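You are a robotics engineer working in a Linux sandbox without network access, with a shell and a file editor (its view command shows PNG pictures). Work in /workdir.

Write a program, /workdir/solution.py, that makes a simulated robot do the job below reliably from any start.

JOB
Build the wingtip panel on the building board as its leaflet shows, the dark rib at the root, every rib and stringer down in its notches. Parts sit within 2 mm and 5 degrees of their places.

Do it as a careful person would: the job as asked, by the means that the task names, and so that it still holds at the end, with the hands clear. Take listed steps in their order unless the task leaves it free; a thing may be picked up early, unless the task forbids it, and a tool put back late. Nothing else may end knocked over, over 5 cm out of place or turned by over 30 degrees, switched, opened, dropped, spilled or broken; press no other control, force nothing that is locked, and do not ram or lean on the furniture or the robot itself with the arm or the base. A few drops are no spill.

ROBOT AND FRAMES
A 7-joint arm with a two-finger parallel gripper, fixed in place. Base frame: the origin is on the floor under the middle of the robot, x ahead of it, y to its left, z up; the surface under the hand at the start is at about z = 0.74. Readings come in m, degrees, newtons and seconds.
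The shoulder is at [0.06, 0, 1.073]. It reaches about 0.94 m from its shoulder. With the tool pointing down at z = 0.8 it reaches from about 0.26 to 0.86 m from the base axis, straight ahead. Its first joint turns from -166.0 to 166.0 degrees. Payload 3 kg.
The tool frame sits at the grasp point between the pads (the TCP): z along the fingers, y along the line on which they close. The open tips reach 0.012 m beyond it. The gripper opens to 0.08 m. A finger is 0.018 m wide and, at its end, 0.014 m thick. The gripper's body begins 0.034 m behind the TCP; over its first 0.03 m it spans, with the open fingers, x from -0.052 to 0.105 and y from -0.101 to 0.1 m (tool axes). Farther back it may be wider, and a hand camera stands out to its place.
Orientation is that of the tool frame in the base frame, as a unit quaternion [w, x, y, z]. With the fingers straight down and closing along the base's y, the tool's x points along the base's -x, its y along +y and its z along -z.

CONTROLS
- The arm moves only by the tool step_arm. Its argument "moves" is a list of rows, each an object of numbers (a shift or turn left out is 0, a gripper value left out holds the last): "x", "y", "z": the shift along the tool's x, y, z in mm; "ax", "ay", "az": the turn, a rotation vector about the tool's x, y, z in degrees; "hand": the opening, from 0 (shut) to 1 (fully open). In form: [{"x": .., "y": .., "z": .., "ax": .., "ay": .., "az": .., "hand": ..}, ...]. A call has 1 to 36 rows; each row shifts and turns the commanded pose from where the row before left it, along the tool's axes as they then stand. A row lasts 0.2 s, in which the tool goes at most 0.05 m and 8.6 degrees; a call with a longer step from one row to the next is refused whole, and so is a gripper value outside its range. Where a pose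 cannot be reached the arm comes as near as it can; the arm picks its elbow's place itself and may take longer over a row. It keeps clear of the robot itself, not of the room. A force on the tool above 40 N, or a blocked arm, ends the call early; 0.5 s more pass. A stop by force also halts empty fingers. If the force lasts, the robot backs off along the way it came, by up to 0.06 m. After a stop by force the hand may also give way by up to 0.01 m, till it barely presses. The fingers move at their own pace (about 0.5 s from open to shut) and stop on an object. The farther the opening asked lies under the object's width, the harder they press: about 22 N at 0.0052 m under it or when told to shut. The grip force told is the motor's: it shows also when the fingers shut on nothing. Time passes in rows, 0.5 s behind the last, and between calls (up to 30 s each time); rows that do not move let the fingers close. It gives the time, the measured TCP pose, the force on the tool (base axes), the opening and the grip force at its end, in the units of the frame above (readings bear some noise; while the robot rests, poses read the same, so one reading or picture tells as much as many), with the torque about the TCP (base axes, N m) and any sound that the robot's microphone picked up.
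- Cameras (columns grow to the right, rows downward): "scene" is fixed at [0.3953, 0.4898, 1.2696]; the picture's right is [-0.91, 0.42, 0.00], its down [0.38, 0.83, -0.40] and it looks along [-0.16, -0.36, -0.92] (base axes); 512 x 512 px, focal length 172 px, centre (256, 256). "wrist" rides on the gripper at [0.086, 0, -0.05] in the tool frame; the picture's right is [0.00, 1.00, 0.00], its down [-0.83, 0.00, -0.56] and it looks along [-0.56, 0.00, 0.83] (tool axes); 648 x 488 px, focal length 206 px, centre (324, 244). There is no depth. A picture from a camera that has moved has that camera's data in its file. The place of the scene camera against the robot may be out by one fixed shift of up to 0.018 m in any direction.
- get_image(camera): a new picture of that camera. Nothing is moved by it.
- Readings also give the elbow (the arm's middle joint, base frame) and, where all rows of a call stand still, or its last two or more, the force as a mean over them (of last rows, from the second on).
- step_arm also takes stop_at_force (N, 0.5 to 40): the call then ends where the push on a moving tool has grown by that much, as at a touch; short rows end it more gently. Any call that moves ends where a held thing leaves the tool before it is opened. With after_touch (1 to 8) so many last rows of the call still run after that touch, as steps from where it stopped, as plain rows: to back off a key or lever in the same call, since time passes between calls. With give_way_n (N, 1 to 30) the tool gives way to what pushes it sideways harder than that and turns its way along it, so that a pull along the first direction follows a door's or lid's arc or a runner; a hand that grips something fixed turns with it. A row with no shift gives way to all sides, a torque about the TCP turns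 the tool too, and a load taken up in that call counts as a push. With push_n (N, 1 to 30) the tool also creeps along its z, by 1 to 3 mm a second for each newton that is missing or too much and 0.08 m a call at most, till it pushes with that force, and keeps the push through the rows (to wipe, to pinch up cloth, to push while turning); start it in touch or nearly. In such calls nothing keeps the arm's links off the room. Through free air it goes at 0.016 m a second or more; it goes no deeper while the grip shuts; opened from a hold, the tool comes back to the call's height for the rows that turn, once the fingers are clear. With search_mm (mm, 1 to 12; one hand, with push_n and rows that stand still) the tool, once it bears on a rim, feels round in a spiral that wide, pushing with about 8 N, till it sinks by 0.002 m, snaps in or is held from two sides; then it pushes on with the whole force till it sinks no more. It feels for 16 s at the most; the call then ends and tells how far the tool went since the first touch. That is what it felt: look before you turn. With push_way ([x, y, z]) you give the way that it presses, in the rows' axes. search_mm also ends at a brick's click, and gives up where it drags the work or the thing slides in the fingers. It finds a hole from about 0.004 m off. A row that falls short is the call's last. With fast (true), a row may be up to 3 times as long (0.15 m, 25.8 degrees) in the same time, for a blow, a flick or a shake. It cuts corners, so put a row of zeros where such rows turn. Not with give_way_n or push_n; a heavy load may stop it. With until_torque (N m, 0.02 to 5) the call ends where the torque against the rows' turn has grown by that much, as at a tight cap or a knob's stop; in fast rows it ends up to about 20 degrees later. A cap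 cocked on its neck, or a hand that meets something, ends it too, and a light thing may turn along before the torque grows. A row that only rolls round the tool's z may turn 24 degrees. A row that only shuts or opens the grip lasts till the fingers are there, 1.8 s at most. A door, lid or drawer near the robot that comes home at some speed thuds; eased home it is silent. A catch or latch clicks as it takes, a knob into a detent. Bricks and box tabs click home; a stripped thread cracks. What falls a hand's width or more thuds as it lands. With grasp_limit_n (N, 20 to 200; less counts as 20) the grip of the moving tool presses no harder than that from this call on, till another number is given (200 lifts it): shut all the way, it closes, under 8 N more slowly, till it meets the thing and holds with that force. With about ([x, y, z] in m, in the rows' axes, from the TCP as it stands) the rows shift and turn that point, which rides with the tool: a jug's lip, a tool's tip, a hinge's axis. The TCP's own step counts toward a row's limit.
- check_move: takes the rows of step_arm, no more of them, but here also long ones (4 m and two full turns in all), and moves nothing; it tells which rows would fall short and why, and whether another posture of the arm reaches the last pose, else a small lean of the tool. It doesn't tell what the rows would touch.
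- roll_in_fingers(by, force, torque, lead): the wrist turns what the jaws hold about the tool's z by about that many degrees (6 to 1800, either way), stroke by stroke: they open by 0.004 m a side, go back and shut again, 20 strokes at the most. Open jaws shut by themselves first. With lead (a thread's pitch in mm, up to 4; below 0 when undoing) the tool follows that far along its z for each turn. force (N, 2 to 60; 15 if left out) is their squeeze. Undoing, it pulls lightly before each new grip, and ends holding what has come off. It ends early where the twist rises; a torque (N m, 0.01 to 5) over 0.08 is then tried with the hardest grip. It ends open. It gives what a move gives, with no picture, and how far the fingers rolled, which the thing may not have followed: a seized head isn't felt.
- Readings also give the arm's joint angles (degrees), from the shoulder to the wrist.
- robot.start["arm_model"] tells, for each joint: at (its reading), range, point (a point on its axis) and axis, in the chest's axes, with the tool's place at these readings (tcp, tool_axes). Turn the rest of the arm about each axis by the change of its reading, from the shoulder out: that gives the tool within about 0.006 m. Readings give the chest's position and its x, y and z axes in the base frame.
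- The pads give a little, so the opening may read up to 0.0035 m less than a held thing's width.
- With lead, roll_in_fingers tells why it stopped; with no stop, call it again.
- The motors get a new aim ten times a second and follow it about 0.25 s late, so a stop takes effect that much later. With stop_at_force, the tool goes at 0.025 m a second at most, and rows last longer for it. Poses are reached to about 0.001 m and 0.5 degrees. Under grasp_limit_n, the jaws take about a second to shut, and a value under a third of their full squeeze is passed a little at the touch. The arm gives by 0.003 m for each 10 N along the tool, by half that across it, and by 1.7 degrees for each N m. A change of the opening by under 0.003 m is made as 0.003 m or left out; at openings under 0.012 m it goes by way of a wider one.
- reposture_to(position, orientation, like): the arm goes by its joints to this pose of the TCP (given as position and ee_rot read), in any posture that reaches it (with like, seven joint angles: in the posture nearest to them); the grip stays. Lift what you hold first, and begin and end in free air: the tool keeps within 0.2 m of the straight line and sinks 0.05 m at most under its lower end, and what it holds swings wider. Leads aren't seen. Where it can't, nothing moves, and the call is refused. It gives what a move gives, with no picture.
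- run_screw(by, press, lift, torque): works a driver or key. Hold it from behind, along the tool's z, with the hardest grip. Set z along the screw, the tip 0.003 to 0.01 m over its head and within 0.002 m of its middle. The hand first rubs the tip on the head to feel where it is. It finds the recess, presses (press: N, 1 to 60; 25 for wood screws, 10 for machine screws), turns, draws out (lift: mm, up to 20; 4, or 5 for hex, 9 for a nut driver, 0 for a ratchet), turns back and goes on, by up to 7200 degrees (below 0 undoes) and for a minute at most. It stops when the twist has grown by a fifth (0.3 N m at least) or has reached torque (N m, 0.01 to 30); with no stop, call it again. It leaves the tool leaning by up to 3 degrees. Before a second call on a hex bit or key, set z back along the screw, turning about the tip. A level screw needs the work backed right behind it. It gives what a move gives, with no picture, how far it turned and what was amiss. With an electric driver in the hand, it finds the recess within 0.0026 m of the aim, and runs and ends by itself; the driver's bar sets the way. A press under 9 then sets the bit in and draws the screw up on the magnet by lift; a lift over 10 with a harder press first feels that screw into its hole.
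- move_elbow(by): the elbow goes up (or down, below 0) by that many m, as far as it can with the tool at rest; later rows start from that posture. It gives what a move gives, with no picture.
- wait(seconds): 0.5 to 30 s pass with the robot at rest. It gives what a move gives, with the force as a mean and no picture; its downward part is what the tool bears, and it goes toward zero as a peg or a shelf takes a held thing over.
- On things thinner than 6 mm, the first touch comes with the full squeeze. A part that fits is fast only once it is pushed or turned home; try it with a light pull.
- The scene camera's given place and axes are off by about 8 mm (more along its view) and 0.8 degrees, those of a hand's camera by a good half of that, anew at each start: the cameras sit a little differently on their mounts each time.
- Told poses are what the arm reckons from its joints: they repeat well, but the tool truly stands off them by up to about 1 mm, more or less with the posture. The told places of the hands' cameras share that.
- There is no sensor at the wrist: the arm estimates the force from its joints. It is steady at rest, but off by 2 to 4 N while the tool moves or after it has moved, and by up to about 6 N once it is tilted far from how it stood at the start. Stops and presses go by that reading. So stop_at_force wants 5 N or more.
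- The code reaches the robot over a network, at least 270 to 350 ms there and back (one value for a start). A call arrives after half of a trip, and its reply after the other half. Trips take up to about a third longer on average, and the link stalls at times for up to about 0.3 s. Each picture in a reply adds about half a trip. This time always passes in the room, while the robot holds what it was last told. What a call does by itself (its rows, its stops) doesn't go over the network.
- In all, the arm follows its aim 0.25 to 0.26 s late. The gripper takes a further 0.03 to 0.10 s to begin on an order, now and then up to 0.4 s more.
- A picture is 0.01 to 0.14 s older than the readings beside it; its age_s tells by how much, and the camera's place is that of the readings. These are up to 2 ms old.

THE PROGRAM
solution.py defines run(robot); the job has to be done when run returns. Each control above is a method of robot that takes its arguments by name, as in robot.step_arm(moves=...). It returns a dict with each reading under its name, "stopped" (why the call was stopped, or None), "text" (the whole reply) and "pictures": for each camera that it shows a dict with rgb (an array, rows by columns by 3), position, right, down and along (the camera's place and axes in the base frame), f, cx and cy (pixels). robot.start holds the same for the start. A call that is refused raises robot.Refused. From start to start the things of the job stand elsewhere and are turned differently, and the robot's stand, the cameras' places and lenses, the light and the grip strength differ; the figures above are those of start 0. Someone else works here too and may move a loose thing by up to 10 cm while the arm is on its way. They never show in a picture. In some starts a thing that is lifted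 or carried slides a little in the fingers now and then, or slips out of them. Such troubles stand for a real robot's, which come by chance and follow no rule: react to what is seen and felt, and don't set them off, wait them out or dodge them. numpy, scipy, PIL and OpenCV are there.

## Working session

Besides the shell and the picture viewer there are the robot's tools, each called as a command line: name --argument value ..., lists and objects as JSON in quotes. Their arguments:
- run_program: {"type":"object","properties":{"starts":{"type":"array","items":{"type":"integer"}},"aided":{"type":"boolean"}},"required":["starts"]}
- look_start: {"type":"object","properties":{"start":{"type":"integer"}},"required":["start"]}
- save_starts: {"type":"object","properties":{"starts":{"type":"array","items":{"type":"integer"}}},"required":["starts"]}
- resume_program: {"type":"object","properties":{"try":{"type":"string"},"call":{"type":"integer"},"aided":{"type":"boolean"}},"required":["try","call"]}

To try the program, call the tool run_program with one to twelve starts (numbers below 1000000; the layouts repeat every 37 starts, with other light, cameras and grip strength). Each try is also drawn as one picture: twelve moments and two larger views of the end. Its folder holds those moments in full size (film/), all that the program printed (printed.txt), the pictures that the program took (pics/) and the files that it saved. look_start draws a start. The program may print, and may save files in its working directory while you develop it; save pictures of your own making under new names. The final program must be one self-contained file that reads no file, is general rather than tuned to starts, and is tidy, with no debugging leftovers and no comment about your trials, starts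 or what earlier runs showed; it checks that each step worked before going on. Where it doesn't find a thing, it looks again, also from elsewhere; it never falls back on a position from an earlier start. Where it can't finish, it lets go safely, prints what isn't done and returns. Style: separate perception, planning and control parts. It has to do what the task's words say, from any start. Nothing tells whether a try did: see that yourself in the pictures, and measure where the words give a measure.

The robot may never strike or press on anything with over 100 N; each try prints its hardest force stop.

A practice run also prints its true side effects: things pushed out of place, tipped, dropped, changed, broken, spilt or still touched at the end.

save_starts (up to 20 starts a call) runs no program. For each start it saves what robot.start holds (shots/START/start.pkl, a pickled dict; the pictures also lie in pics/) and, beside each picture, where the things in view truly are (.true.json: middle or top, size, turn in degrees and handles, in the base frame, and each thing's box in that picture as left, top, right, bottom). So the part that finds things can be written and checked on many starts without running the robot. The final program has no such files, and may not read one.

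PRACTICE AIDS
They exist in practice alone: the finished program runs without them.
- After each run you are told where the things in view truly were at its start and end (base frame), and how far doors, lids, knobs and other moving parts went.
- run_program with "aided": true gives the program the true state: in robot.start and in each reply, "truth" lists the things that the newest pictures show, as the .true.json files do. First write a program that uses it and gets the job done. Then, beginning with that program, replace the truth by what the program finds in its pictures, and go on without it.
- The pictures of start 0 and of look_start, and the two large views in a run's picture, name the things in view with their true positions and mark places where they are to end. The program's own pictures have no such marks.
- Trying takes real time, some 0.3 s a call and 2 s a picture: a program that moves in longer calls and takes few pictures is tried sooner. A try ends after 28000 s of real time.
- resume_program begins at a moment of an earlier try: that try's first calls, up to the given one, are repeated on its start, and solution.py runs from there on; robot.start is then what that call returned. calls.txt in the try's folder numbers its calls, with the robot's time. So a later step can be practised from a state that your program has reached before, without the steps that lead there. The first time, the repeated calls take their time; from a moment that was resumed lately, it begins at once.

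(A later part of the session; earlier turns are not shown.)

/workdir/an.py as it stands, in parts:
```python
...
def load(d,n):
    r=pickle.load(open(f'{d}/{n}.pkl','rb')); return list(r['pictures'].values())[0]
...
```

View /workdir/v/a.png

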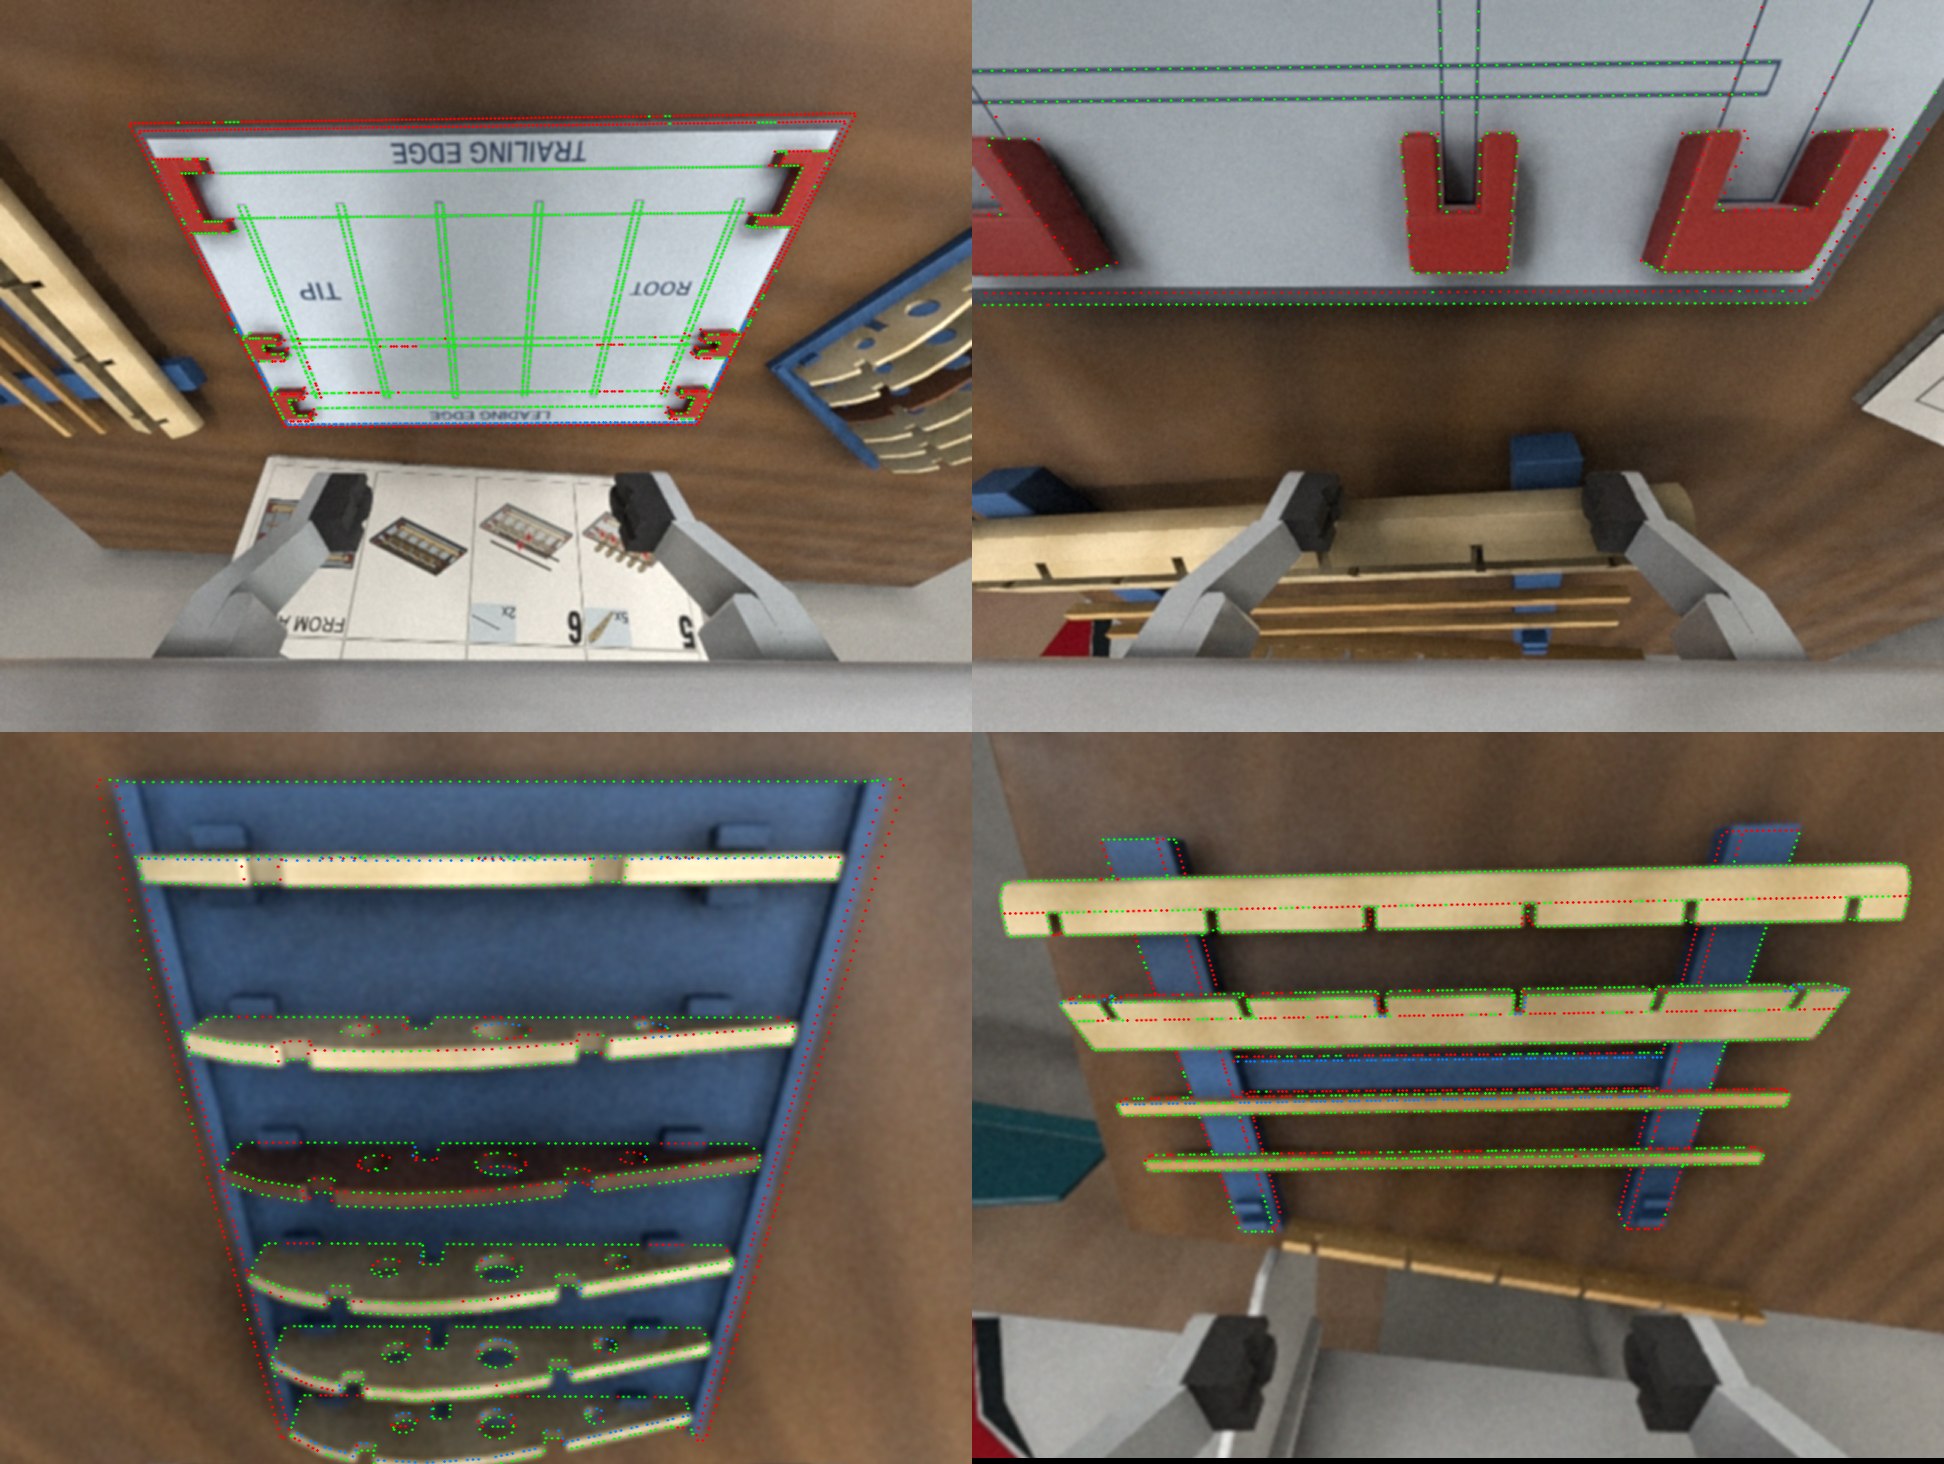

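```bash
cd /workdir && ls && wc -l dev/*.py && cat dev/a_geometry.py dev/b_models.py
```

```text
an.py
ba1.py
ba2.py
dev
lay.py
lib.py
mont.py
mot.py
pics
runs
shots
solution.py
start0
t1.py
v
  195 dev/a_geometry.py
   79 dev/b_models.py
   40 dev/base.py
  185 dev/c_fit.py
   22 dev/e1.py
  521 total
"""Builds the wingtip panel on its building board.

Lengths are in mm and angles in degrees, except at the robot's interface.  A pose is a
4 x 4 matrix.  A part's frame has its origin in the middle of its foot, x along its length
and z up.  The board's frame lies in the plan, x from root to tip, y toward the leading edge.
"""
import itertools
from dataclasses import dataclass, field

import cv2
import numpy as np
from scipy.spatial import cKDTree
from scipy.spatial.transform import Rotation

# ======================================================================================
# Geometry
# ======================================================================================


def pose(x=0.0, y=0.0, z=0.0, roll=0.0, pitch=0.0, yaw=0.0):
    T = np.eye(4)
    T[:3, :3] = Rotation.from_euler("ZYX", [yaw, pitch, roll], degrees=True).as_matrix()
    T[:3, 3] = x, y, z
    return T


def from_step(step):
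    """The pose for a shift and a rotation vector."""
    T = np.eye(4)
    T[:3, :3] = Rotation.from_rotvec(np.asarray(step[3:], float), degrees=True).as_matrix()
    T[:3, 3] = step[:3]
    return T


def to_step(T):
    return np.r_[T[:3, 3], Rotation.from_matrix(T[:3, :3]).as_rotvec(degrees=True)]


def inv(T):
    out = np.eye(4)
    out[:3, :3] = T[:3, :3].T
    out[:3, 3] = -T[:3, :3].T @ T[:3, 3]
    return out


def apply(T, points):
    return np.asarray(points, float) @ T[:3, :3].T + T[:3, 3]


def frame(axes, origin):
    """The pose whose axes are nearest to the given three."""
    u, _, vt = np.linalg.svd(np.column_stack(axes))
    T = np.eye(4)
    T[:3, :3], T[:3, 3] = u @ vt, origin
    return T


def shifted(T, x=0.0, y=0.0, z=0.0):
    """T moved along the base's axes."""
    return pose(x, y, z) @ T


def unit(v):
    return v / np.maximum(np.linalg.norm(v, axis=-1, keepdims=True), 1e-9)


def wrap(angle):
    return (angle + 180.0) % 360.0 - 180.0


def yaw_of(T):
    return float(np.degrees(np.arctan2(T[1, 0], T[0, 0])))


def rectangle(a0, a1, b0, b1):
    return [(a0, b0), (a1, b0), (a1, b1), (a0, b1)]


class Prism:
    """An outline in one coordinate plane ("xy", "xz" or "yz"), drawn out along the third axis."""

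    def __init__(self, plane, outline, low, high, holes=()):
        self.plane = ["xyz".index(c) for c in plane]
        self.axis = 3 - sum(self.plane)
        self.low, self.high = low, high
        self.loops = [self._wound(outline, 1)] + [self._wound(h, -1) for h in holes]
        self.starts = np.vstack(self.loops)
        self.sides = np.vstack([np.roll(p, -1, 0) - p for p in self.loops])
        self.corners = np.vstack([self._lift(self.loops[0], h) for h in (low, high)])
        self.box = self.corners.min(0), self.corners.max(0)

    @staticmethod
    def _wound(points, sign):
        p = np.array(points, float)
        q = np.roll(p, -1, 0)
        return p if sign * np.sum(p[:, 0] * q[:, 1] - p[:, 1] * q[:, 0]) > 0 else p[::-1]

    def _lift(self, flat, height):
        out = np.zeros(np.shape(flat)[:-1] + (3,))
        out[..., self.plane], out[..., self.axis] = flat, height
        return out

    def edges(self):
        """Each edge as its two ends and the normals of the faces that meet in it."""
        for loop in self.loops:
            side = unit(np.roll(loop, -1, 0) - loop)
            normals = self._lift(np.column_stack([side[:, 1], -side[:, 0]]), 0.0)
            for i, corner in enumerate(loop):
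                following = loop[(i + 1) % len(loop)]
                yield self._lift(corner, self.low), self._lift(corner, self.high), normals[i - 1], normals[i]
                for height, sign in ((self.low, -1.0), (self.high, 1.0)):
                    cap = self._lift([0, 0], sign)
                    yield self._lift(corner, height), self._lift(following, height), normals[i], cap

    def _encloses(self, flat):
        rel = flat[:, None] - self.starts
        with np.errstate(divide="ignore", invalid="ignore"):
            share = rel[..., 1] / self.sides[:, 1]
            spans = (rel[..., 1] >= 0) != (rel[..., 1] >= self.sides[:, 1])
            return np.sum(spans & (share * self.sides[:, 0] > rel[..., 0]), 1) % 2 == 1

    def contains(self, points):
        height = points[:, self.axis]
        return (height > self.low) & (height < self.high) & self._encloses(points[:, self.plane])

    def blocks(self, eye, points):
        """Which of the straight ways from the eye to the points pass through it."""
        way = points - eye
        way[np.abs(way) < 1e-9] = 1e-9
        a, b = (self.box[0] - eye) / way, (self.box[1] - eye) / way
        enter, leave = np.minimum(a, b).max(1).clip(0, None), np.maximum(a, b).min(1).clip(None, 1)
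        hit = leave > enter
        if hit.any():
            start = (eye + way[hit] * (enter[hit, None] + 1e-6))[:, self.plane]
            run = (way[hit] * (leave - enter)[hit, None])[:, None, self.plane]
            rel = self.starts - start[:, None]
            with np.errstate(divide="ignore", invalid="ignore"):
                det = run[..., 0] * self.sides[:, 1] - run[..., 1] * self.sides[:, 0]
                s = (rel[..., 0] * self.sides[:, 1] - rel[..., 1] * self.sides[:, 0]) / det
                t = (rel[..., 0] * run[..., 1] - rel[..., 1] * run[..., 0]) / det
            hit[hit] = ((s > 0) & (s < 1) & (t >= 0) & (t <= 1)).any(1) | self._encloses(start)
        return hit


def block(x0, x1, y0, y1, z0, z1):
    return Prism("xy", rectangle(x0, x1, y0, y1), z0, z1)


class Shape:
    """A union of prisms, with sample points along its edges and along lines printed on it."""

    SPACING = 2.0

    def __init__(self, prisms, borders=(), lines=()):
        self.prisms = prisms
        self.corners = np.vstack([p.corners for p in prisms])
        self.low, self.high = self.corners.min(0), self.corners.max(0)
        up = np.array([0.0, 0.0, 1.0])
        rows = [self._along(*edge, 0) for p in prisms for edge in p.edges()]
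        rows += [self._along(a, b, up, up, kind) for kind, marks in ((1, borders), (2, lines)) for a, b in marks]
        rows = np.vstack(rows)
        point, first, second = rows[:, 0:3], rows[:, 6:9], rows[:, 9:12]
        inward_first, inward_second = (unit(a * np.sum(a * b, 1, keepdims=True) - b)
                                       for a, b in ((first, second), (second, first)))
        covered = (self.contains(point + 0.1 * first + 0.03 * inward_first)
                   | self.contains(point + 0.1 * second + 0.03 * inward_second))
        rows = rows[~covered]
        self.points, self.tangents = rows[:, 0:3], rows[:, 3:6]
        self.normals = rows[:, 6:9], rows[:, 9:12]
        self.lengths, self.is_line = rows[:, 12], rows[:, 13] == 2
        self.is_sharp = (rows[:, 13] > 0) | (np.sum(self.normals[0] * self.normals[1], 1) < 0.5)

    def _along(self, a, b, first, second, kind):
        a, b = np.asarray(a, float), np.asarray(b, float)
        length = np.linalg.norm(b - a)
        count = int(round(length / self.SPACING)) if length > 1.5 else 0
        points = a + np.outer((np.arange(count) + 0.5) / max(count, 1), b - a)
        rest = np.r_[unit(b - a), first, second, length / max(count, 1), kind]
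        return np.hstack([points, np.tile(rest, (count, 1))])

    def contains(self, points):
        return np.any([p.contains(points) for p in self.prisms], 0)

    def blocks(self, eye, points):
        return np.any([p.blocks(eye, points) for p in self.prisms], 0)


@dataclass(eq=False)
class Body:
    shape: Shape
    pose: np.ndarray

    def moved(self, T):
        return Body(self.shape, T @ self.pose)


# ======================================================================================
# The kit, the furniture of the job and the gripper
# ======================================================================================

STATIONS = (-140.0, -84.0, -28.0, 28.0, 84.0, 140.0)
HALF_SPAN, HALF_CHORD = 158.0, 71.5
NOTCH = 4.6
TABLE_Z = 740.0
BOARD_THICKNESS, BRACKET_HEIGHT, REST_HEIGHT, RACK_FLOOR = 16.0, 9.0, 14.0, 8.0
LANES = {"trailing edge": (-72.5, 22.0), "spar": (21.5, 6.0), "leading edge": (75.5, 16.0)}
RACK_SLOTS = (-85.0, -51.0, -17.0, 17.0, 51.0, 85.0)


def notched_strip(whole, notched):
    cuts = [-HALF_SPAN] + [x + side * NOTCH / 2 for x in STATIONS for side in (-1, 1)] + [HALF_SPAN]
    return Shape([whole] + [Prism("yz", notched, a, b) for a, b in zip(cuts[::2], cuts[1::2])])


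def leading_edge_shape():
    nose = [(-1, 0), (4.3, 0), (7, 2), (8, 6), (7, 10.5), (3.5, 14), (-1, 16.5)]
    return notched_strip(Prism("yz", nose, -HALF_SPAN, HALF_SPAN), [(-8, 0), (-1, 0), (-1, 16.5), (-8, 18.5)])


def trailing_edge_shape():
    tail = [(-11, 0), (3, 0), (3, 8.5), (-11, 4.2)]
    return notched_strip(Prism("yz", tail, -HALF_SPAN, HALF_SPAN), [(3, 0), (11, 0), (11, 11), (3, 8.5)])


def spar_shape():
    return notched_strip(block(-HALF_SPAN, HALF_SPAN, -3, 3, 0, 11), rectangle(-3, 3, 11, 22))


def rib_shape():
    outline = [(-71.5, 0), (-71.5, 8.6), (-24.6, 21.2), (-24.2, 20.5), (-24.2, 16), (-17.8, 16), (-17.8, 22.3), (-17.2, 23.2), (2, 28), (23, 29.8),
               (39.7, 28.8), (40.5, 28), (40.5, 21.9), (46.9, 21.9), (46.9, 25.8), (47.7, 26.6), (58.5, 23.5), (71.5, 16.3), (71.5, 0),
               (22.3, 0), (22.3, 11), (15.7, 11), (15.7, 0)]
    turn = np.radians(np.arange(0, 360, 30))
    holes = [np.column_stack([x + r * np.cos(turn), z + r * np.sin(turn)])
             for x, z, r in ((-37, 9.3, 3.7), (-1.4, 13, 6.8), (31.7, 12.8, 4.7))]
    return Shape([Prism("xz", outline, -2, 2, holes)])


def board_shape():
    prisms, lines = [block(-180, 180, -105, 105, -BOARD_THICKNESS, 0)], []
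    for middle, width in LANES.values():
        gap, out = width / 2 + 0.4, width / 2 + 6.4
        bracket = [(147.3, gap), (147.3, out), (169.5, out), (169.5, -out),
                   (147.3, -out), (147.3, -gap), (158.5, -gap), (158.5, gap)]
        prisms += [Prism("xy", [(end * x, middle + y) for x, y in bracket], 0, BRACKET_HEIGHT) for end in (-1, 1)]
        lines += [((-145, y, 0), (145, y, 0)) for y in (middle - width / 2, middle + width / 2)]
    lines += [((x + side, -68, 0), (x + side, 73, 0)) for x in STATIONS for side in (-2, 2)]
    paper = [(x, y, 0) for x, y in rectangle(-177, 177, -102, 102)]
    return Shape(prisms, borders=list(zip(paper, paper[1:] + paper[:1])), lines=lines)


def rack_shape():
    """The ribs lie along its x."""
    prisms = [block(-81, 81, -100, 100, 0, RACK_FLOOR)]
    prisms += [block(x - 2, x + 2, -100, 100, RACK_FLOOR, 14) for x in (-79, 79)]
    return Shape(prisms)


def rest_shape():
    rails = [block(x - 10, x + 10, -95, 95, 0, REST_HEIGHT) for x in (-114, 114)]
    return Shape(rails + [block(-104, 104, -8, 8, 0, 6)])


def gripper_bodies(tool, opening):
    return [Body(FINGER, tool @ pose(yaw=turn) @ pose(y=opening / 2)) for turn in (0, 180)] + [Body(PALM, tool)]


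LEADING_EDGE, TRAILING_EDGE, SPAR, RIB = leading_edge_shape(), trailing_edge_shape(), spar_shape(), rib_shape()
STRINGER = Shape([block(-HALF_SPAN, HALF_SPAN, -3, 3, 0, 6)])
BOARD, RACK, REST = board_shape(), rack_shape(), rest_shape()
FINGER = Shape([Prism("yz", [(-0.7, 13), (15.5, 13), (15.5, -4), (28, -20), (28, -36), (9, -36), (9, -20),
                             (6, -7), (-0.7, -7)], -10.5, 10.5)])
PALM = Shape([block(-30, 30, -101, 101, -60, -35)])
```

```bash
cd /workdir && cat dev/c_fit.py lib.py t1.py dev/base.py
```

```text
# ======================================================================================
# Perception: fitting shapes to the edges in pictures
# ======================================================================================


PIXEL_NOISE = 0.8


class View:
    """A picture, with the camera's pose as told and as corrected."""

    def __init__(self, picture, correction=np.eye(4), gripper=()):
        self.rgb = cv2.GaussianBlur(picture["rgb"].astype(np.float32), (0, 0), 0.6)
        self.size = np.array(self.rgb.shape[1::-1])
        self.focal = picture["f"]
        self.centre = np.array([picture["cx"], picture["cy"]]) - 0.5
        self.told = frame([picture[k] for k in ("right", "down", "along")], 1000 * np.asarray(picture["position"]))
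        self.pose = self.told @ correction
        self.gripper = list(gripper)

    def project(self, points):
        """The pixels and depths of points in the base frame."""
        local = apply(inv(self.pose), points)
        return self.focal * local[..., :2] / np.maximum(local[..., 2:], 1.0) + self.centre, local[..., 2]

    def colours(self, pixels):
        flat = np.clip(pixels, -9, 9999).reshape(len(pixels), -1, 2).astype(np.float32)
        values = cv2.remap(self.rgb, flat[..., 0], flat[..., 1], cv2.INTER_LINEAR, borderMode=cv2.BORDER_REPLICATE)
        return values.reshape(pixels.shape[:-1] + (3,))

    def sees(self, points, bodies=(), margin=4):
        """Which points are in the picture and hidden by neither the gripper nor the bodies."""
        pixels, depth = self.project(points)
        seen = (depth > 10) & np.all((pixels > margin) & (pixels < self.size - 1 - margin), 1)
        for body in self.gripper + list(bodies):
            if seen.any():
                back = inv(body.pose)
                seen[seen] = ~body.shape.blocks(apply(back, self.pose[:3, 3]), apply(back, points[seen]))
        return seen


class Outline:
    """The edge samples of some bodies that one view shows, and where the picture has edges near them."""

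    CROWDED = 2.6

    def __init__(self, view, bodies, others):
        self.view = view
        parts = [self._facing(b) for b in bodies]
        points, tangents, lifted, lengths, is_line, is_rim = (np.concatenate(c) for c in zip(*parts))
        pixels, _ = view.project(points)
        run = (view.project(points + 0.1 * tangents)[0] - pixels) / 0.1
        extent = np.linalg.norm(run, axis=1) * lengths
        keep = np.diff(np.floor(np.cumsum(np.minimum(extent / 2.5, 1.0))), prepend=0) > 0
        keep[keep] = view.sees(lifted[keep], list(bodies) + list(others))
        self.points, self.is_line, self.pixels = points[keep], is_line[keep], pixels[keep]
        self.along = unit(run[keep])
        self.across = self.along[:, ::-1] * [-1, 1]
        self.weights = self._uncrowded(np.maximum(extent[keep], 2.5), is_rim[keep]) * np.where(is_rim[keep], 1.0, 0.5)

    def _facing(self, body):
        shape, turn = body.shape, body.pose[:3, :3]
        to_eye = unit(apply(inv(body.pose), self.view.pose[:3, 3]) - shape.points)
        first, second = (np.sum(n * to_eye, 1) > 0 for n in shape.normals)
        keep = (first != second) | (first & shape.is_sharp)
        lifted = shape.points + 0.05 * (shape.normals[0] + shape.normals[1]) + 0.2 * to_eye
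        return (apply(body.pose, shape.points[keep]), shape.tangents[keep] @ turn.T, apply(body.pose, lifted[keep]),
                shape.lengths[keep], shape.is_line[keep], ((first != second) | shape.is_line)[keep])

    def _uncrowded(self, extent, is_rim):
        """Weights that fall where another edge runs so close by that the two blur into one."""
        weights = np.ones(len(self.pixels))
        pairs = cKDTree(self.pixels).query_pairs(7.0, output_type="ndarray") if len(weights) else np.zeros((0, 2), int)
        i, j = np.vstack([pairs, pairs[:, ::-1]]).T
        offset = self.pixels[j] - self.pixels[i]
        gap = np.abs(np.sum(offset * self.across[i], 1))
        beside = np.abs(np.sum(offset * self.along[i], 1)) < 0.6 * extent[j] + 0.5
        close = beside & (gap > 0.3) & (gap < self.CROWDED) & (np.abs(np.sum(self.along[i] * self.along[j], 1)) > 0.9)
        np.minimum.at(weights, i[close], np.where(is_rim[i[close]], 0.25, 0.05))
        return weights

    def __len__(self):
        return len(self.points)

    def scan(self, reach):
        """Reads how strong an edge or printed line is at each half pixel across the samples."""
        steps = np.arange(-reach - 2, reach + 2.25, 0.5)
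        line = self.pixels[:, None] + steps[:, None] * self.across[:, None]
        profile = sum(self.view.colours(line + k * self.along[:, None]) for k in (-1, 0, 1)) / 3
        edge = np.linalg.norm(profile[:, 5:-3] - profile[:, 3:-5], axis=2)
        grey = profile.sum(2) / np.sqrt(3)
        dip = np.minimum(grey[:, 8:], grey[:, :-8]) - grey[:, 4:-4]
        bend = (grey[:, 7:-1] + grey[:, 1:-7]) / 2 - grey[:, 4:-4]
        self.steps = steps[4:-4]
        self.strength = np.where(self.is_line[:, None], np.minimum(bend, 2.5 * dip).clip(0, None), edge)

    def nearest(self, spread):
        """Each sample's offset to its likeliest edge, in pixels, and how far to trust that."""
        left, middle, right = self.strength[:, :-2], self.strength[:, 1:-1], self.strength[:, 2:]
        score = np.sqrt(middle) * np.exp(-0.5 * (self.steps[1:-1] / spread) ** 2)
        score *= (middle >= left) & (middle > right) & (middle > 3.0)
        rows, best = np.arange(len(self)), score.argmax(1)
        left, middle, right = left[rows, best], middle[rows, best], right[rows, best]
        offset = self.steps[1:-1][best] + 0.25 * (right - left) / np.maximum(2 * middle - left - right, 1e-6)
        found = score[rows, best] > 0
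        return np.where(found, offset, 0.0), found * middle ** 2 / (middle ** 2 + 7.0 ** 2)

    def rates(self, T):
        """How far each sample moves across its edge for a step of the bodies in the frame T."""
        local = apply(inv(self.view.pose), self.points)
        slope = np.column_stack([self.across, -np.sum(self.across * local[:, :2], 1) / local[:, 2]])
        slope = (self.view.focal / local[:, 2:] * slope) @ self.view.pose[:3, :3].T @ T[:3, :3]
        return np.hstack([slope, np.radians(np.cross(apply(inv(T), self.points), slope))])


@dataclass
class Fit:
    pose: np.ndarray
    support: float = 0.0
    lengthwise: float = 0.0
    samples: float = 0.0
    information: np.ndarray = field(default_factory=lambda: np.zeros((6, 6)))


def slide(outlines, T, axes, spans):
    """The step along the given axes, within their spans, that lays the samples best on edges."""
    rates = np.vstack([o.rates(T)[:, axes] for o in outlines])
    weights = np.concatenate([o.weights for o in outlines])
    strength = np.vstack([o.strength for o in outlines])
    worth = (strength / (strength + 12.0)).astype(np.float32)
    worth = np.pad(worth - np.median(worth, axis=1, keepdims=True), ((0, 0), (1, 1)))
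    typical = np.maximum(np.percentile(np.abs(rates), 90, axis=0), 1e-3)
    grids = [np.linspace(-s, s, 2 * int(np.clip(s * r / 0.7, 1, 60 / len(axes) ** 1.5)) + 1)
             for s, r in zip(spans, typical)]
    steps = np.array(list(itertools.product(*grids)))
    index = np.clip(np.rint(2 * rates @ steps.T).astype(int) + worth.shape[1] // 2, 0, worth.shape[1] - 1)
    score = weights @ np.take_along_axis(worth, index, 1)
    score -= 0.02 * np.ptp(score) * np.sum((steps / spans) ** 2, 1)
    step = np.zeros(6)
    step[axes] = steps[score.argmax()]
    return step


def fit(views, bodies, leeway, others=(), search=(), expected=None, rounds=(3.0, 1.5, 1.0)):
    """Moves the bodies as one until their edges lie on the pictures' edges; gives the first body's pose.

    leeway: how far that pose may be off the expected one, for each axis of a step.
    search: pairs of axes and spans to be tried exhaustively first, one after another.
    """
    T = bodies[0].pose
    expected = T if expected is None else expected
    stiffness = np.diag(1.0 / np.square(leeway))

    def outlines_at(T, reach):
        placed = [b.moved(T @ inv(bodies[0].pose)) for b in bodies]
        found = [o for o in (Outline(v, placed, others) for v in views) if len(o) > 3]
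        for o in found:
            o.scan(reach)
        return found

    for axes, spans in search:
        outlines = outlines_at(T, 24)
        if outlines:
            T = T @ from_step(slide(outlines, T, list(axes), np.array(spans, float)))
    result = Fit(T)
    for spread in rounds:
        outlines = outlines_at(T, int(2 * spread + 1))
        if not outlines:
            return Fit(T)
        rates = np.vstack([o.rates(T) for o in outlines])
        weights = np.concatenate([o.weights for o in outlines])
        offsets, trust = np.hstack([o.nearest(spread) for o in outlines])
        astray, step = to_step(inv(expected) @ T), np.zeros(6)
        for scale in spread * np.array([1.0, 0.6, 0.4, 0.4]):
            w = weights * trust / (1 + ((offsets - rates @ step) / scale) ** 2) ** 2 / PIXEL_NOISE ** 2
            information = rates.T @ (rates * w[:, None])
            step = np.linalg.solve(information + stiffness, rates.T @ (w * offsets) - stiffness @ astray)
        T = T @ from_step(step)
        met = weights * (trust > 0.25) * np.exp(-0.5 * ((offsets - rates @ step) / 0.7) ** 2)
        crosswise = np.abs(rates[:, 0]) > 0.3 * np.linalg.norm(rates[:, :3], axis=1)
        result = Fit(T, met.sum() / weights.sum(), met[crosswise].sum() / (weights[crosswise].sum() + 1.0),
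                     weights.sum(), information)
    return result

import glob,pickle,json,time,sys
src=''.join(open(f).read() for f in sorted(glob.glob('/workdir/dev/[a-z]_*.py')))
open('/workdir/v/_all.py','w').write(src)
exec(compile(src,'/workdir/v/_all.py','exec'))
np.set_printoptions(suppress=True,linewidth=200,precision=2)
def loadpic(d,n):
    return list(pickle.load(open(f'{d}/{n}.pkl','rb'))['pictures'].values())[0]
def draw(view,groups,sc=2,crop=None,gain=1.3,others=()):
    im=cv2.resize(np.clip(view.rgb[...,::-1]*gain,0,255).astype(np.uint8),None,fx=sc,fy=sc,interpolation=cv2.INTER_CUBIC)
    allb=list(groups)+list(others)
    for b in groups:
        o=Outline(view,[b],[x for x in allb if x is not b])
        if len(o)==0: continue
        o.scan(3); off,tr=o.nearest(1.0)
        for p,w,f,t in zip(o.pixels,o.weights,off,tr):
            c=(255,128,0) if w<0.2 else (0,255,0) if t>0.25 and abs(f)<0.7 else (0,0,255)
            cv2.circle(im,tuple(int(x) for x in np.rint(((p+0.5)*sc-0.5)*16)),12,c,-1,cv2.LINE_AA,4)
    if crop: im=im[int(crop[1]*sc):int(crop[3]*sc),int(crop[0]*sc):int(crop[2]*sc)]
    return im
def tile(ims,cols,name='/workdir/v/a.png'):
    h=max(i.shape[0] for i in ims); w=max(i.shape[1] for i in ims)
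    ims=[np.pad(i,((0,h-i.shape[0]),(0,w-i.shape[1]),(0,0))) for i in ims]
    while len(ims)%cols: ims.append(np.zeros_like(ims[0]))
    cv2.imwrite(name,np.vstack([np.hstack(ims[k:k+cols]) for k in range(0,len(ims),cols)]))
from lib import *
s=pickle.load(open('shots/1/start.pkl','rb')); m=s['arm_model']
tool0=frame(list((np.array(s['chest axes']).T@np.array(m['tool_axes']).T).T),1000*np.array(s['position']))
MOUNT=inv(tool0)@View(s['pictures']['wrist']).told
CAL=from_step([-0.5,-2.3,-1.6,0.29,-0.41,0.14])
def V(d,n):
    v=View(loadpic(f'runs/00{d}_start1',f'p{n:02d}'),CAL); v.gripper=gripper_bodies(v.told@inv(MOUNT),80); return v
if __name__=='__main__':
    B=Body(BOARD,pose(361,396.6,756,yaw=-39))
    ims=[]
    for d,n in ((5,0),(6,3)):
        v=V(d,n); t=time.time(); f=fit([v],[B],[5,5,5,1,1,1]); print(to_step(inv(B.pose)@f.pose),f.support,f.lengthwise,f.samples,time.time()-t)
        ims.append(draw(v,[Body(BOARD,f.pose)],1.5))
    H=pose(119.5,656,740,yaw=14)
    ribs=[Body(RIB,H@pose(y=y,z=8)) for y in RACK_SLOTS]
    v=V(5,9); t=time.time(); f=fit([v],ribs,[5,5,5,1,1,2],search=[((1,5),(4,2)),((0,),(4,))]); print(to_step(inv(ribs[0].pose)@f.pose),f.support,f.lengthwise,f.samples,time.time()-t)
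    M=f.pose@inv(ribs[0].pose)
    ims.append(draw(v,[r.moved(M) for r in ribs]+[Body(RACK,M@H)],3,(162,70,486,314)))
    v=V(5,15); bs=[]
    for sh,x,y in((LEADING_EDGE,536,181),(TRAILING_EDGE,573,156),(STRINGER,607,134),(STRINGER,634,116)):
        b=Body(sh,pose(x,y,754,yaw=56)); f=fit([v],[b],[5,5,2,1,1,2],search=[((1,5),(4,2)),((0,),(4,))]); print(to_step(inv(b.pose)@f.pose),f.support,f.lengthwise,f.samples); bs.append(Body(sh,f.pose))
    ims.append(draw(v,bs+[Body(REST,pose(598,140,740,yaw=56))],2.2,(110,50,552,380)))
    tile(ims,2)
import numpy as np, pickle, json, time
from scipy.spatial.transform import Rotation as Rot
def q2R(q): return Rot.from_quat([q[1],q[2],q[3],q[0]]).as_matrix()
def R2q(R):
    x,y,z,w=Rot.from_matrix(R).as_quat(); return [float(w),float(x),float(y),float(z)]
CAM_P=np.array([0.086,0,-0.05]); _a=np.array([-0.5611,0,0.8278]); _a/=np.linalg.norm(_a)
CAM_R=np.column_stack([[0,1,0],np.cross(_a,[0,1,0]),_a])
def down(yaw,pitch=0):
    # tool -x points along heading yaw (deg); pitch leans fingers toward heading
    R0=np.array([[-1,0,0],[0,1,0],[0,0,-1.]])
    return Rot.from_euler('z',yaw,degrees=True).as_matrix()@Rot.from_euler('y',-pitch,degrees=True).as_matrix()@R0
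class Arm:
    def __init__(s,robot):
        s.r=robot; s.last=robot.start; s.n=0
    def pose(s): return np.array(s.last['position']),q2R(s.last['ee_rot'])
    def rows(s,p,R,step=0.04,ang=7,hand=None,p0=None,R0=None):
        if p0 is None: p0,R0=s.pose()
        rv=Rot.from_matrix(R0.T@R).as_rotvec()
        n=max(1,int(np.ceil(max(np.linalg.norm(p-p0)/step,np.degrees(np.linalg.norm(rv))/ang))))
        out=[];Rc=R0
        for i in range(n):
            d=Rc.T@(p-p0)/n*1000; a=np.degrees(rv)/n
            row=dict(x=d[0],y=d[1],z=d[2],ax=a[0],ay=a[1],az=a[2]); row={k:float(v) for k,v in row.items()}
            if hand is not None: row['hand']=hand
            out.append(row); Rc=Rc@Rot.from_rotvec(rv/n).as_matrix()
        return out
    def go(s,p,R,step=0.04,ang=7,hand=None,**kw):
        rows=s.rows(np.array(p,float),R,step,ang,hand)
        for i in range(0,len(rows),36):
            s.last=s.r.step_arm(moves=rows[i:i+36],**kw)
        pp,RR=s.pose()
        print('go',np.round(p,4),'err',np.round((pp-p)*1000,1),np.round(np.degrees(Rot.from_matrix(R.T@RR).as_rotvec()),2),s.last['stopped'],s.last['joint angles'],s.last['contact_force'],'t',s.last['clock'],'pics',list(s.last.get('pictures',{})))
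        return s.last
    def pic(s,name=None,cam='wrist'):
        r=s.r.get_image(camera=cam)
        if name: pickle.dump(r,open(name+'.pkl','wb'))
        return r
    def look(s,target,dist,yaw,pitch,**kw):
        R=down(yaw,pitch); c=np.array(target)-R@CAM_R[:,2]*dist
        return s.go(c-R@CAM_P,R,**kw)
```

View /workdir/start0/pics/000_scene.png

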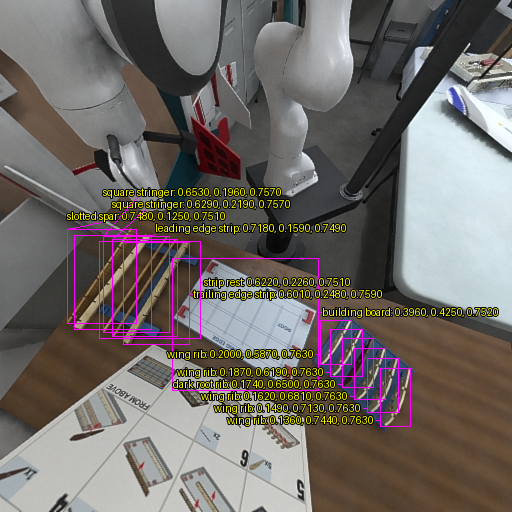

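```bash
cd /workdir && python3 -c "
import json
t=json.load(open('shots/1/pics/000_scene.true.json'))
for x in (t if isinstance(t,list) else t.get('things',t)): print(x)
" ; cat lay.py; cat an.py; cat mont.py; python3 t1.py
```

```text
{'name': 'building board', 'centre': [0.363, 0.396, 0.752], 'size': [0.36, 0.21, 0.025], 'yaw': -39.0, 'tilt': 0, 'foot_top_z': [0.74, 0.765], 'box': [251, 197, 337, 295]}
{'name': 'leading edge strip', 'centre': [0.536, 0.181, 0.763], 'size': [0.316, 0.016, 0.019], 'yaw': 56.0, 'tilt': 0, 'foot_top_z': [0.754, 0.773], 'box': [293, 181, 372, 204]}
{'name': 'trailing edge strip', 'centre': [0.573, 0.156, 0.759], 'size': [0.316, 0.022, 0.011], 'yaw': 56.0, 'tilt': 0, 'foot_top_z': [0.754, 0.765], 'box': [295, 177, 371, 197]}
{'name': 'slotted spar', 'centre': [0.743, 0.109, 0.751], 'size': [0.316, 0.006, 0.022], 'yaw': -138.0, 'tilt': 0, 'foot_top_z': [0.74, 0.762], 'box': [294, 150, 357, 177]}
{'name': 'dark root rib', 'centre': [0.124, 0.639, 0.763], 'size': [0.004, 0.143, 0.03], 'yaw': -76.0, 'tilt': 0, 'foot_top_z': [0.748, 0.778], 'box': [237, 302, 263, 352]}
{'name': 'wing rib', 'centre': [0.108, 0.705, 0.763], 'size': [0.004, 0.143, 0.03], 'yaw': -76.0, 'tilt': 0, 'foot_top_z': [0.748, 0.778], 'box': [215, 314, 239, 367]}
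{'name': 'wing rib', 'centre': [0.1, 0.738, 0.763], 'size': [0.004, 0.143, 0.03], 'yaw': -76.0, 'tilt': 0, 'foot_top_z': [0.748, 0.778], 'box': [204, 320, 227, 375]}
{'name': 'wing rib', 'centre': [0.116, 0.672, 0.763], 'size': [0.004, 0.143, 0.03], 'yaw': -76.0, 'tilt': 0, 'foot_top_z': [0.748, 0.778], 'box': [226, 308, 251, 359]}
{'name': 'wing rib', 'centre': [0.132, 0.606, 0.763], 'size': [0.004, 0.143, 0.03], 'yaw': -76.0, 'tilt': 0, 'foot_top_z': [0.748, 0.778], 'box': [248, 296, 274, 345]}
{'name': 'wing rib', 'centre': [0.14, 0.573, 0.763], 'size': [0.004, 0.143, 0.03], 'yaw': -76.0, 'tilt': 0, 'foot_top_z': [0.748, 0.778], 'box': [258, 291, 285, 338]}
{'name': 'square stringer', 'centre': [0.607, 0.134, 0.757], 'size': [0.316, 0.006, 0.006], 'yaw': 56.0, 'tilt': 0, 'foot_top_z': [0.754, 0.76], 'box': [298, 172, 370, 189]}
{'name': 'square stringer', 'centre': [0.634, 0.116, 0.757], 'size': [0.316, 0.006, 0.006], 'yaw': 56.0, 'tilt': 0, 'foot_top_z': [0.754, 0.76], 'box': [299, 168, 371, 185]}
{'name': 'leaflet', 'centre': [0.553, 0.594, 0.873], 'size': [0.42, 0.193, 0.265], 'yaw': -45.0, 'tilt': 0, 'foot_top_z': [0.74, 1.005], 'box': [148, 107, 278, 264]}
{'name': 'rib holder', 'centre': [0.12, 0.655, 0.747], 'size': [0.2, 0.162, 0.015], 'yaw': -76.0, 'tilt': 0, 'foot_top_z': [0.74, 0.755], 'box': [199, 288, 290, 382]}
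import json,pickle,numpy as np,cv2
def things(i):
    out={}
    for c in ('scene','wrist'):
        t=json.load(open(f'shots/{i}/pics/000_{c}.true.json'))
        for x in t['things']:
            out[(x['name'],tuple(x['centre']))]=x
    return list(out.values())
if __name__=='__main__':
    import matplotlib
import numpy as np,cv2,pickle,json
from scipy.spatial.transform import Rotation as Rot
def load(d,n):
    r=pickle.load(open(f'{d}/{n}.pkl','rb')); return list(r['pictures'].values())[0]
def camRT(p):
    R=np.column_stack([p['right'],p['down'],p['along']]); u,s,vt=np.linalg.svd(R); return u@vt,np.array(p['position'])
def proj(p,X,cal=np.zeros(6)):
    R,t=camRT(p); t=t+R@cal[:3]; R=R@Rot.from_rotvec(cal[3:6]).as_matrix()
    c=(X-t)@R; f=p['f']*(1+(cal[6] if len(cal)>6 else 0))
    return np.stack([f*c[...,0]/c[...,2]+p['cx']-0.5,f*c[...,1]/c[...,2]+p['cy']-0.5],-1)
def rect(p,o,u,v,ur,vr,res,cal=np.zeros(6),grid=0.01,gain=1):
    a=np.arange(ur[0],ur[1],res); b=np.arange(vr[1],vr[0],-res)
    X=np.array(o)+a[None,:,None]*np.array(u)+b[:,None,None]*np.array(v)
    q=proj(p,X,cal).astype(np.float32)
    im=cv2.remap(p['rgb'][...,::-1].copy(),q[...,0],q[...,1],cv2.INTER_CUBIC)
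    im=np.clip(im*float(gain),0,255).astype(np.uint8)
    if grid:
        for g in np.arange(np.ceil(ur[0]/grid),ur[1]/grid):
            x=int(round((g*grid-ur[0])/res)); cv2.line(im,(x,0),(x,8),(0,255,0)); cv2.putText(im,f'{g*grid*1000:.0f}',(x-8,20),0,0.35,(0,255,0))
            for h in np.arange(np.ceil(vr[0]/grid),vr[1]/grid):
                y=int(round((vr[1]-h*grid)/res)); cv2.circle(im,(x,y),1,(0,255,0),-1)
        for g in np.arange(np.ceil(vr[0]/grid),vr[1]/grid):
            y=int(round((vr[1]-g*grid)/res)); cv2.line(im,(0,y),(8,y),(0,255,0)); cv2.putText(im,f'{g*grid*1000:.0f}',(10,y+4),0,0.35,(0,255,0))
    return im
def axes(yaw):
    a=np.radians(yaw); return np.array([np.cos(a),np.sin(a),0]),np.array([-np.sin(a),np.cos(a),0])
import sys,cv2,pickle,numpy as np
d=sys.argv[1]; cols=int(sys.argv[2]); sc=float(sys.argv[3]); names=sys.argv[4:]
ims=[]
for n in names:
    if n.endswith('.png'): im=cv2.imread(f'{d}/{n}')
    else:
        r=pickle.load(open(f'{d}/{n}.pkl','rb')); im=list(r['pictures'].values())[0]['rgb'][...,::-1].copy()
    im=cv2.resize(im,None,fx=sc,fy=sc,interpolation=cv2.INTER_CUBIC); cv2.putText(im,n,(5,20),0,0.6,(0,255,0),1); ims.append(im)
while len(ims)%cols: ims.append(np.zeros_like(ims[0]))
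cv2.imwrite('/workdir/v/a.png',np.vstack([np.hstack(ims[k:k+cols]) for k in range(0,len(ims),cols)]))
[ 0.    0.14  0.08 -0.06 -0.04  0.04] 0.7184997355478976 0.7996018779236997 1985.1 0.051371097564697266
[ 0.23 -0.01  2.6   0.2   1.08  0.01] 0.7268892876055695 0.7868707055674995 472.5 0.01397848129272461
[-1.21  0.41  0.39 -0.24  0.01 -0.4 ] 0.814080812736871 0.7195889810655384 1025.925 0.0825655460357666
[ 0.74  1.74  0.47  0.99 -0.2   0.38] 0.8409454512038746 0.8248840686146499 457.75
[ 1.15  1.28  0.42 -1.   -0.15  0.37] 0.7269694789407098 0.8373552487643102 509.50000000000006
[ 0.39  1.71  0.17 -0.08 -0.17  0.44] 0.8197917696457405 0.6268860343110827 211.775
[ 0.94  1.1   0.14 -0.51 -0.06  0.34] 0.8219396160925071 0.5667998030377178 285.0
```

```bash
cd /workdir && python3 mont.py runs/005_start1 4 0.6 p00 p01 p02 p03 p04 p05 p06 p07 p08 p09 p10 p11 p12 p13 p14 p15 p16 p17 p18 p19 p20 p21 p22
```

```text
(no output)
```

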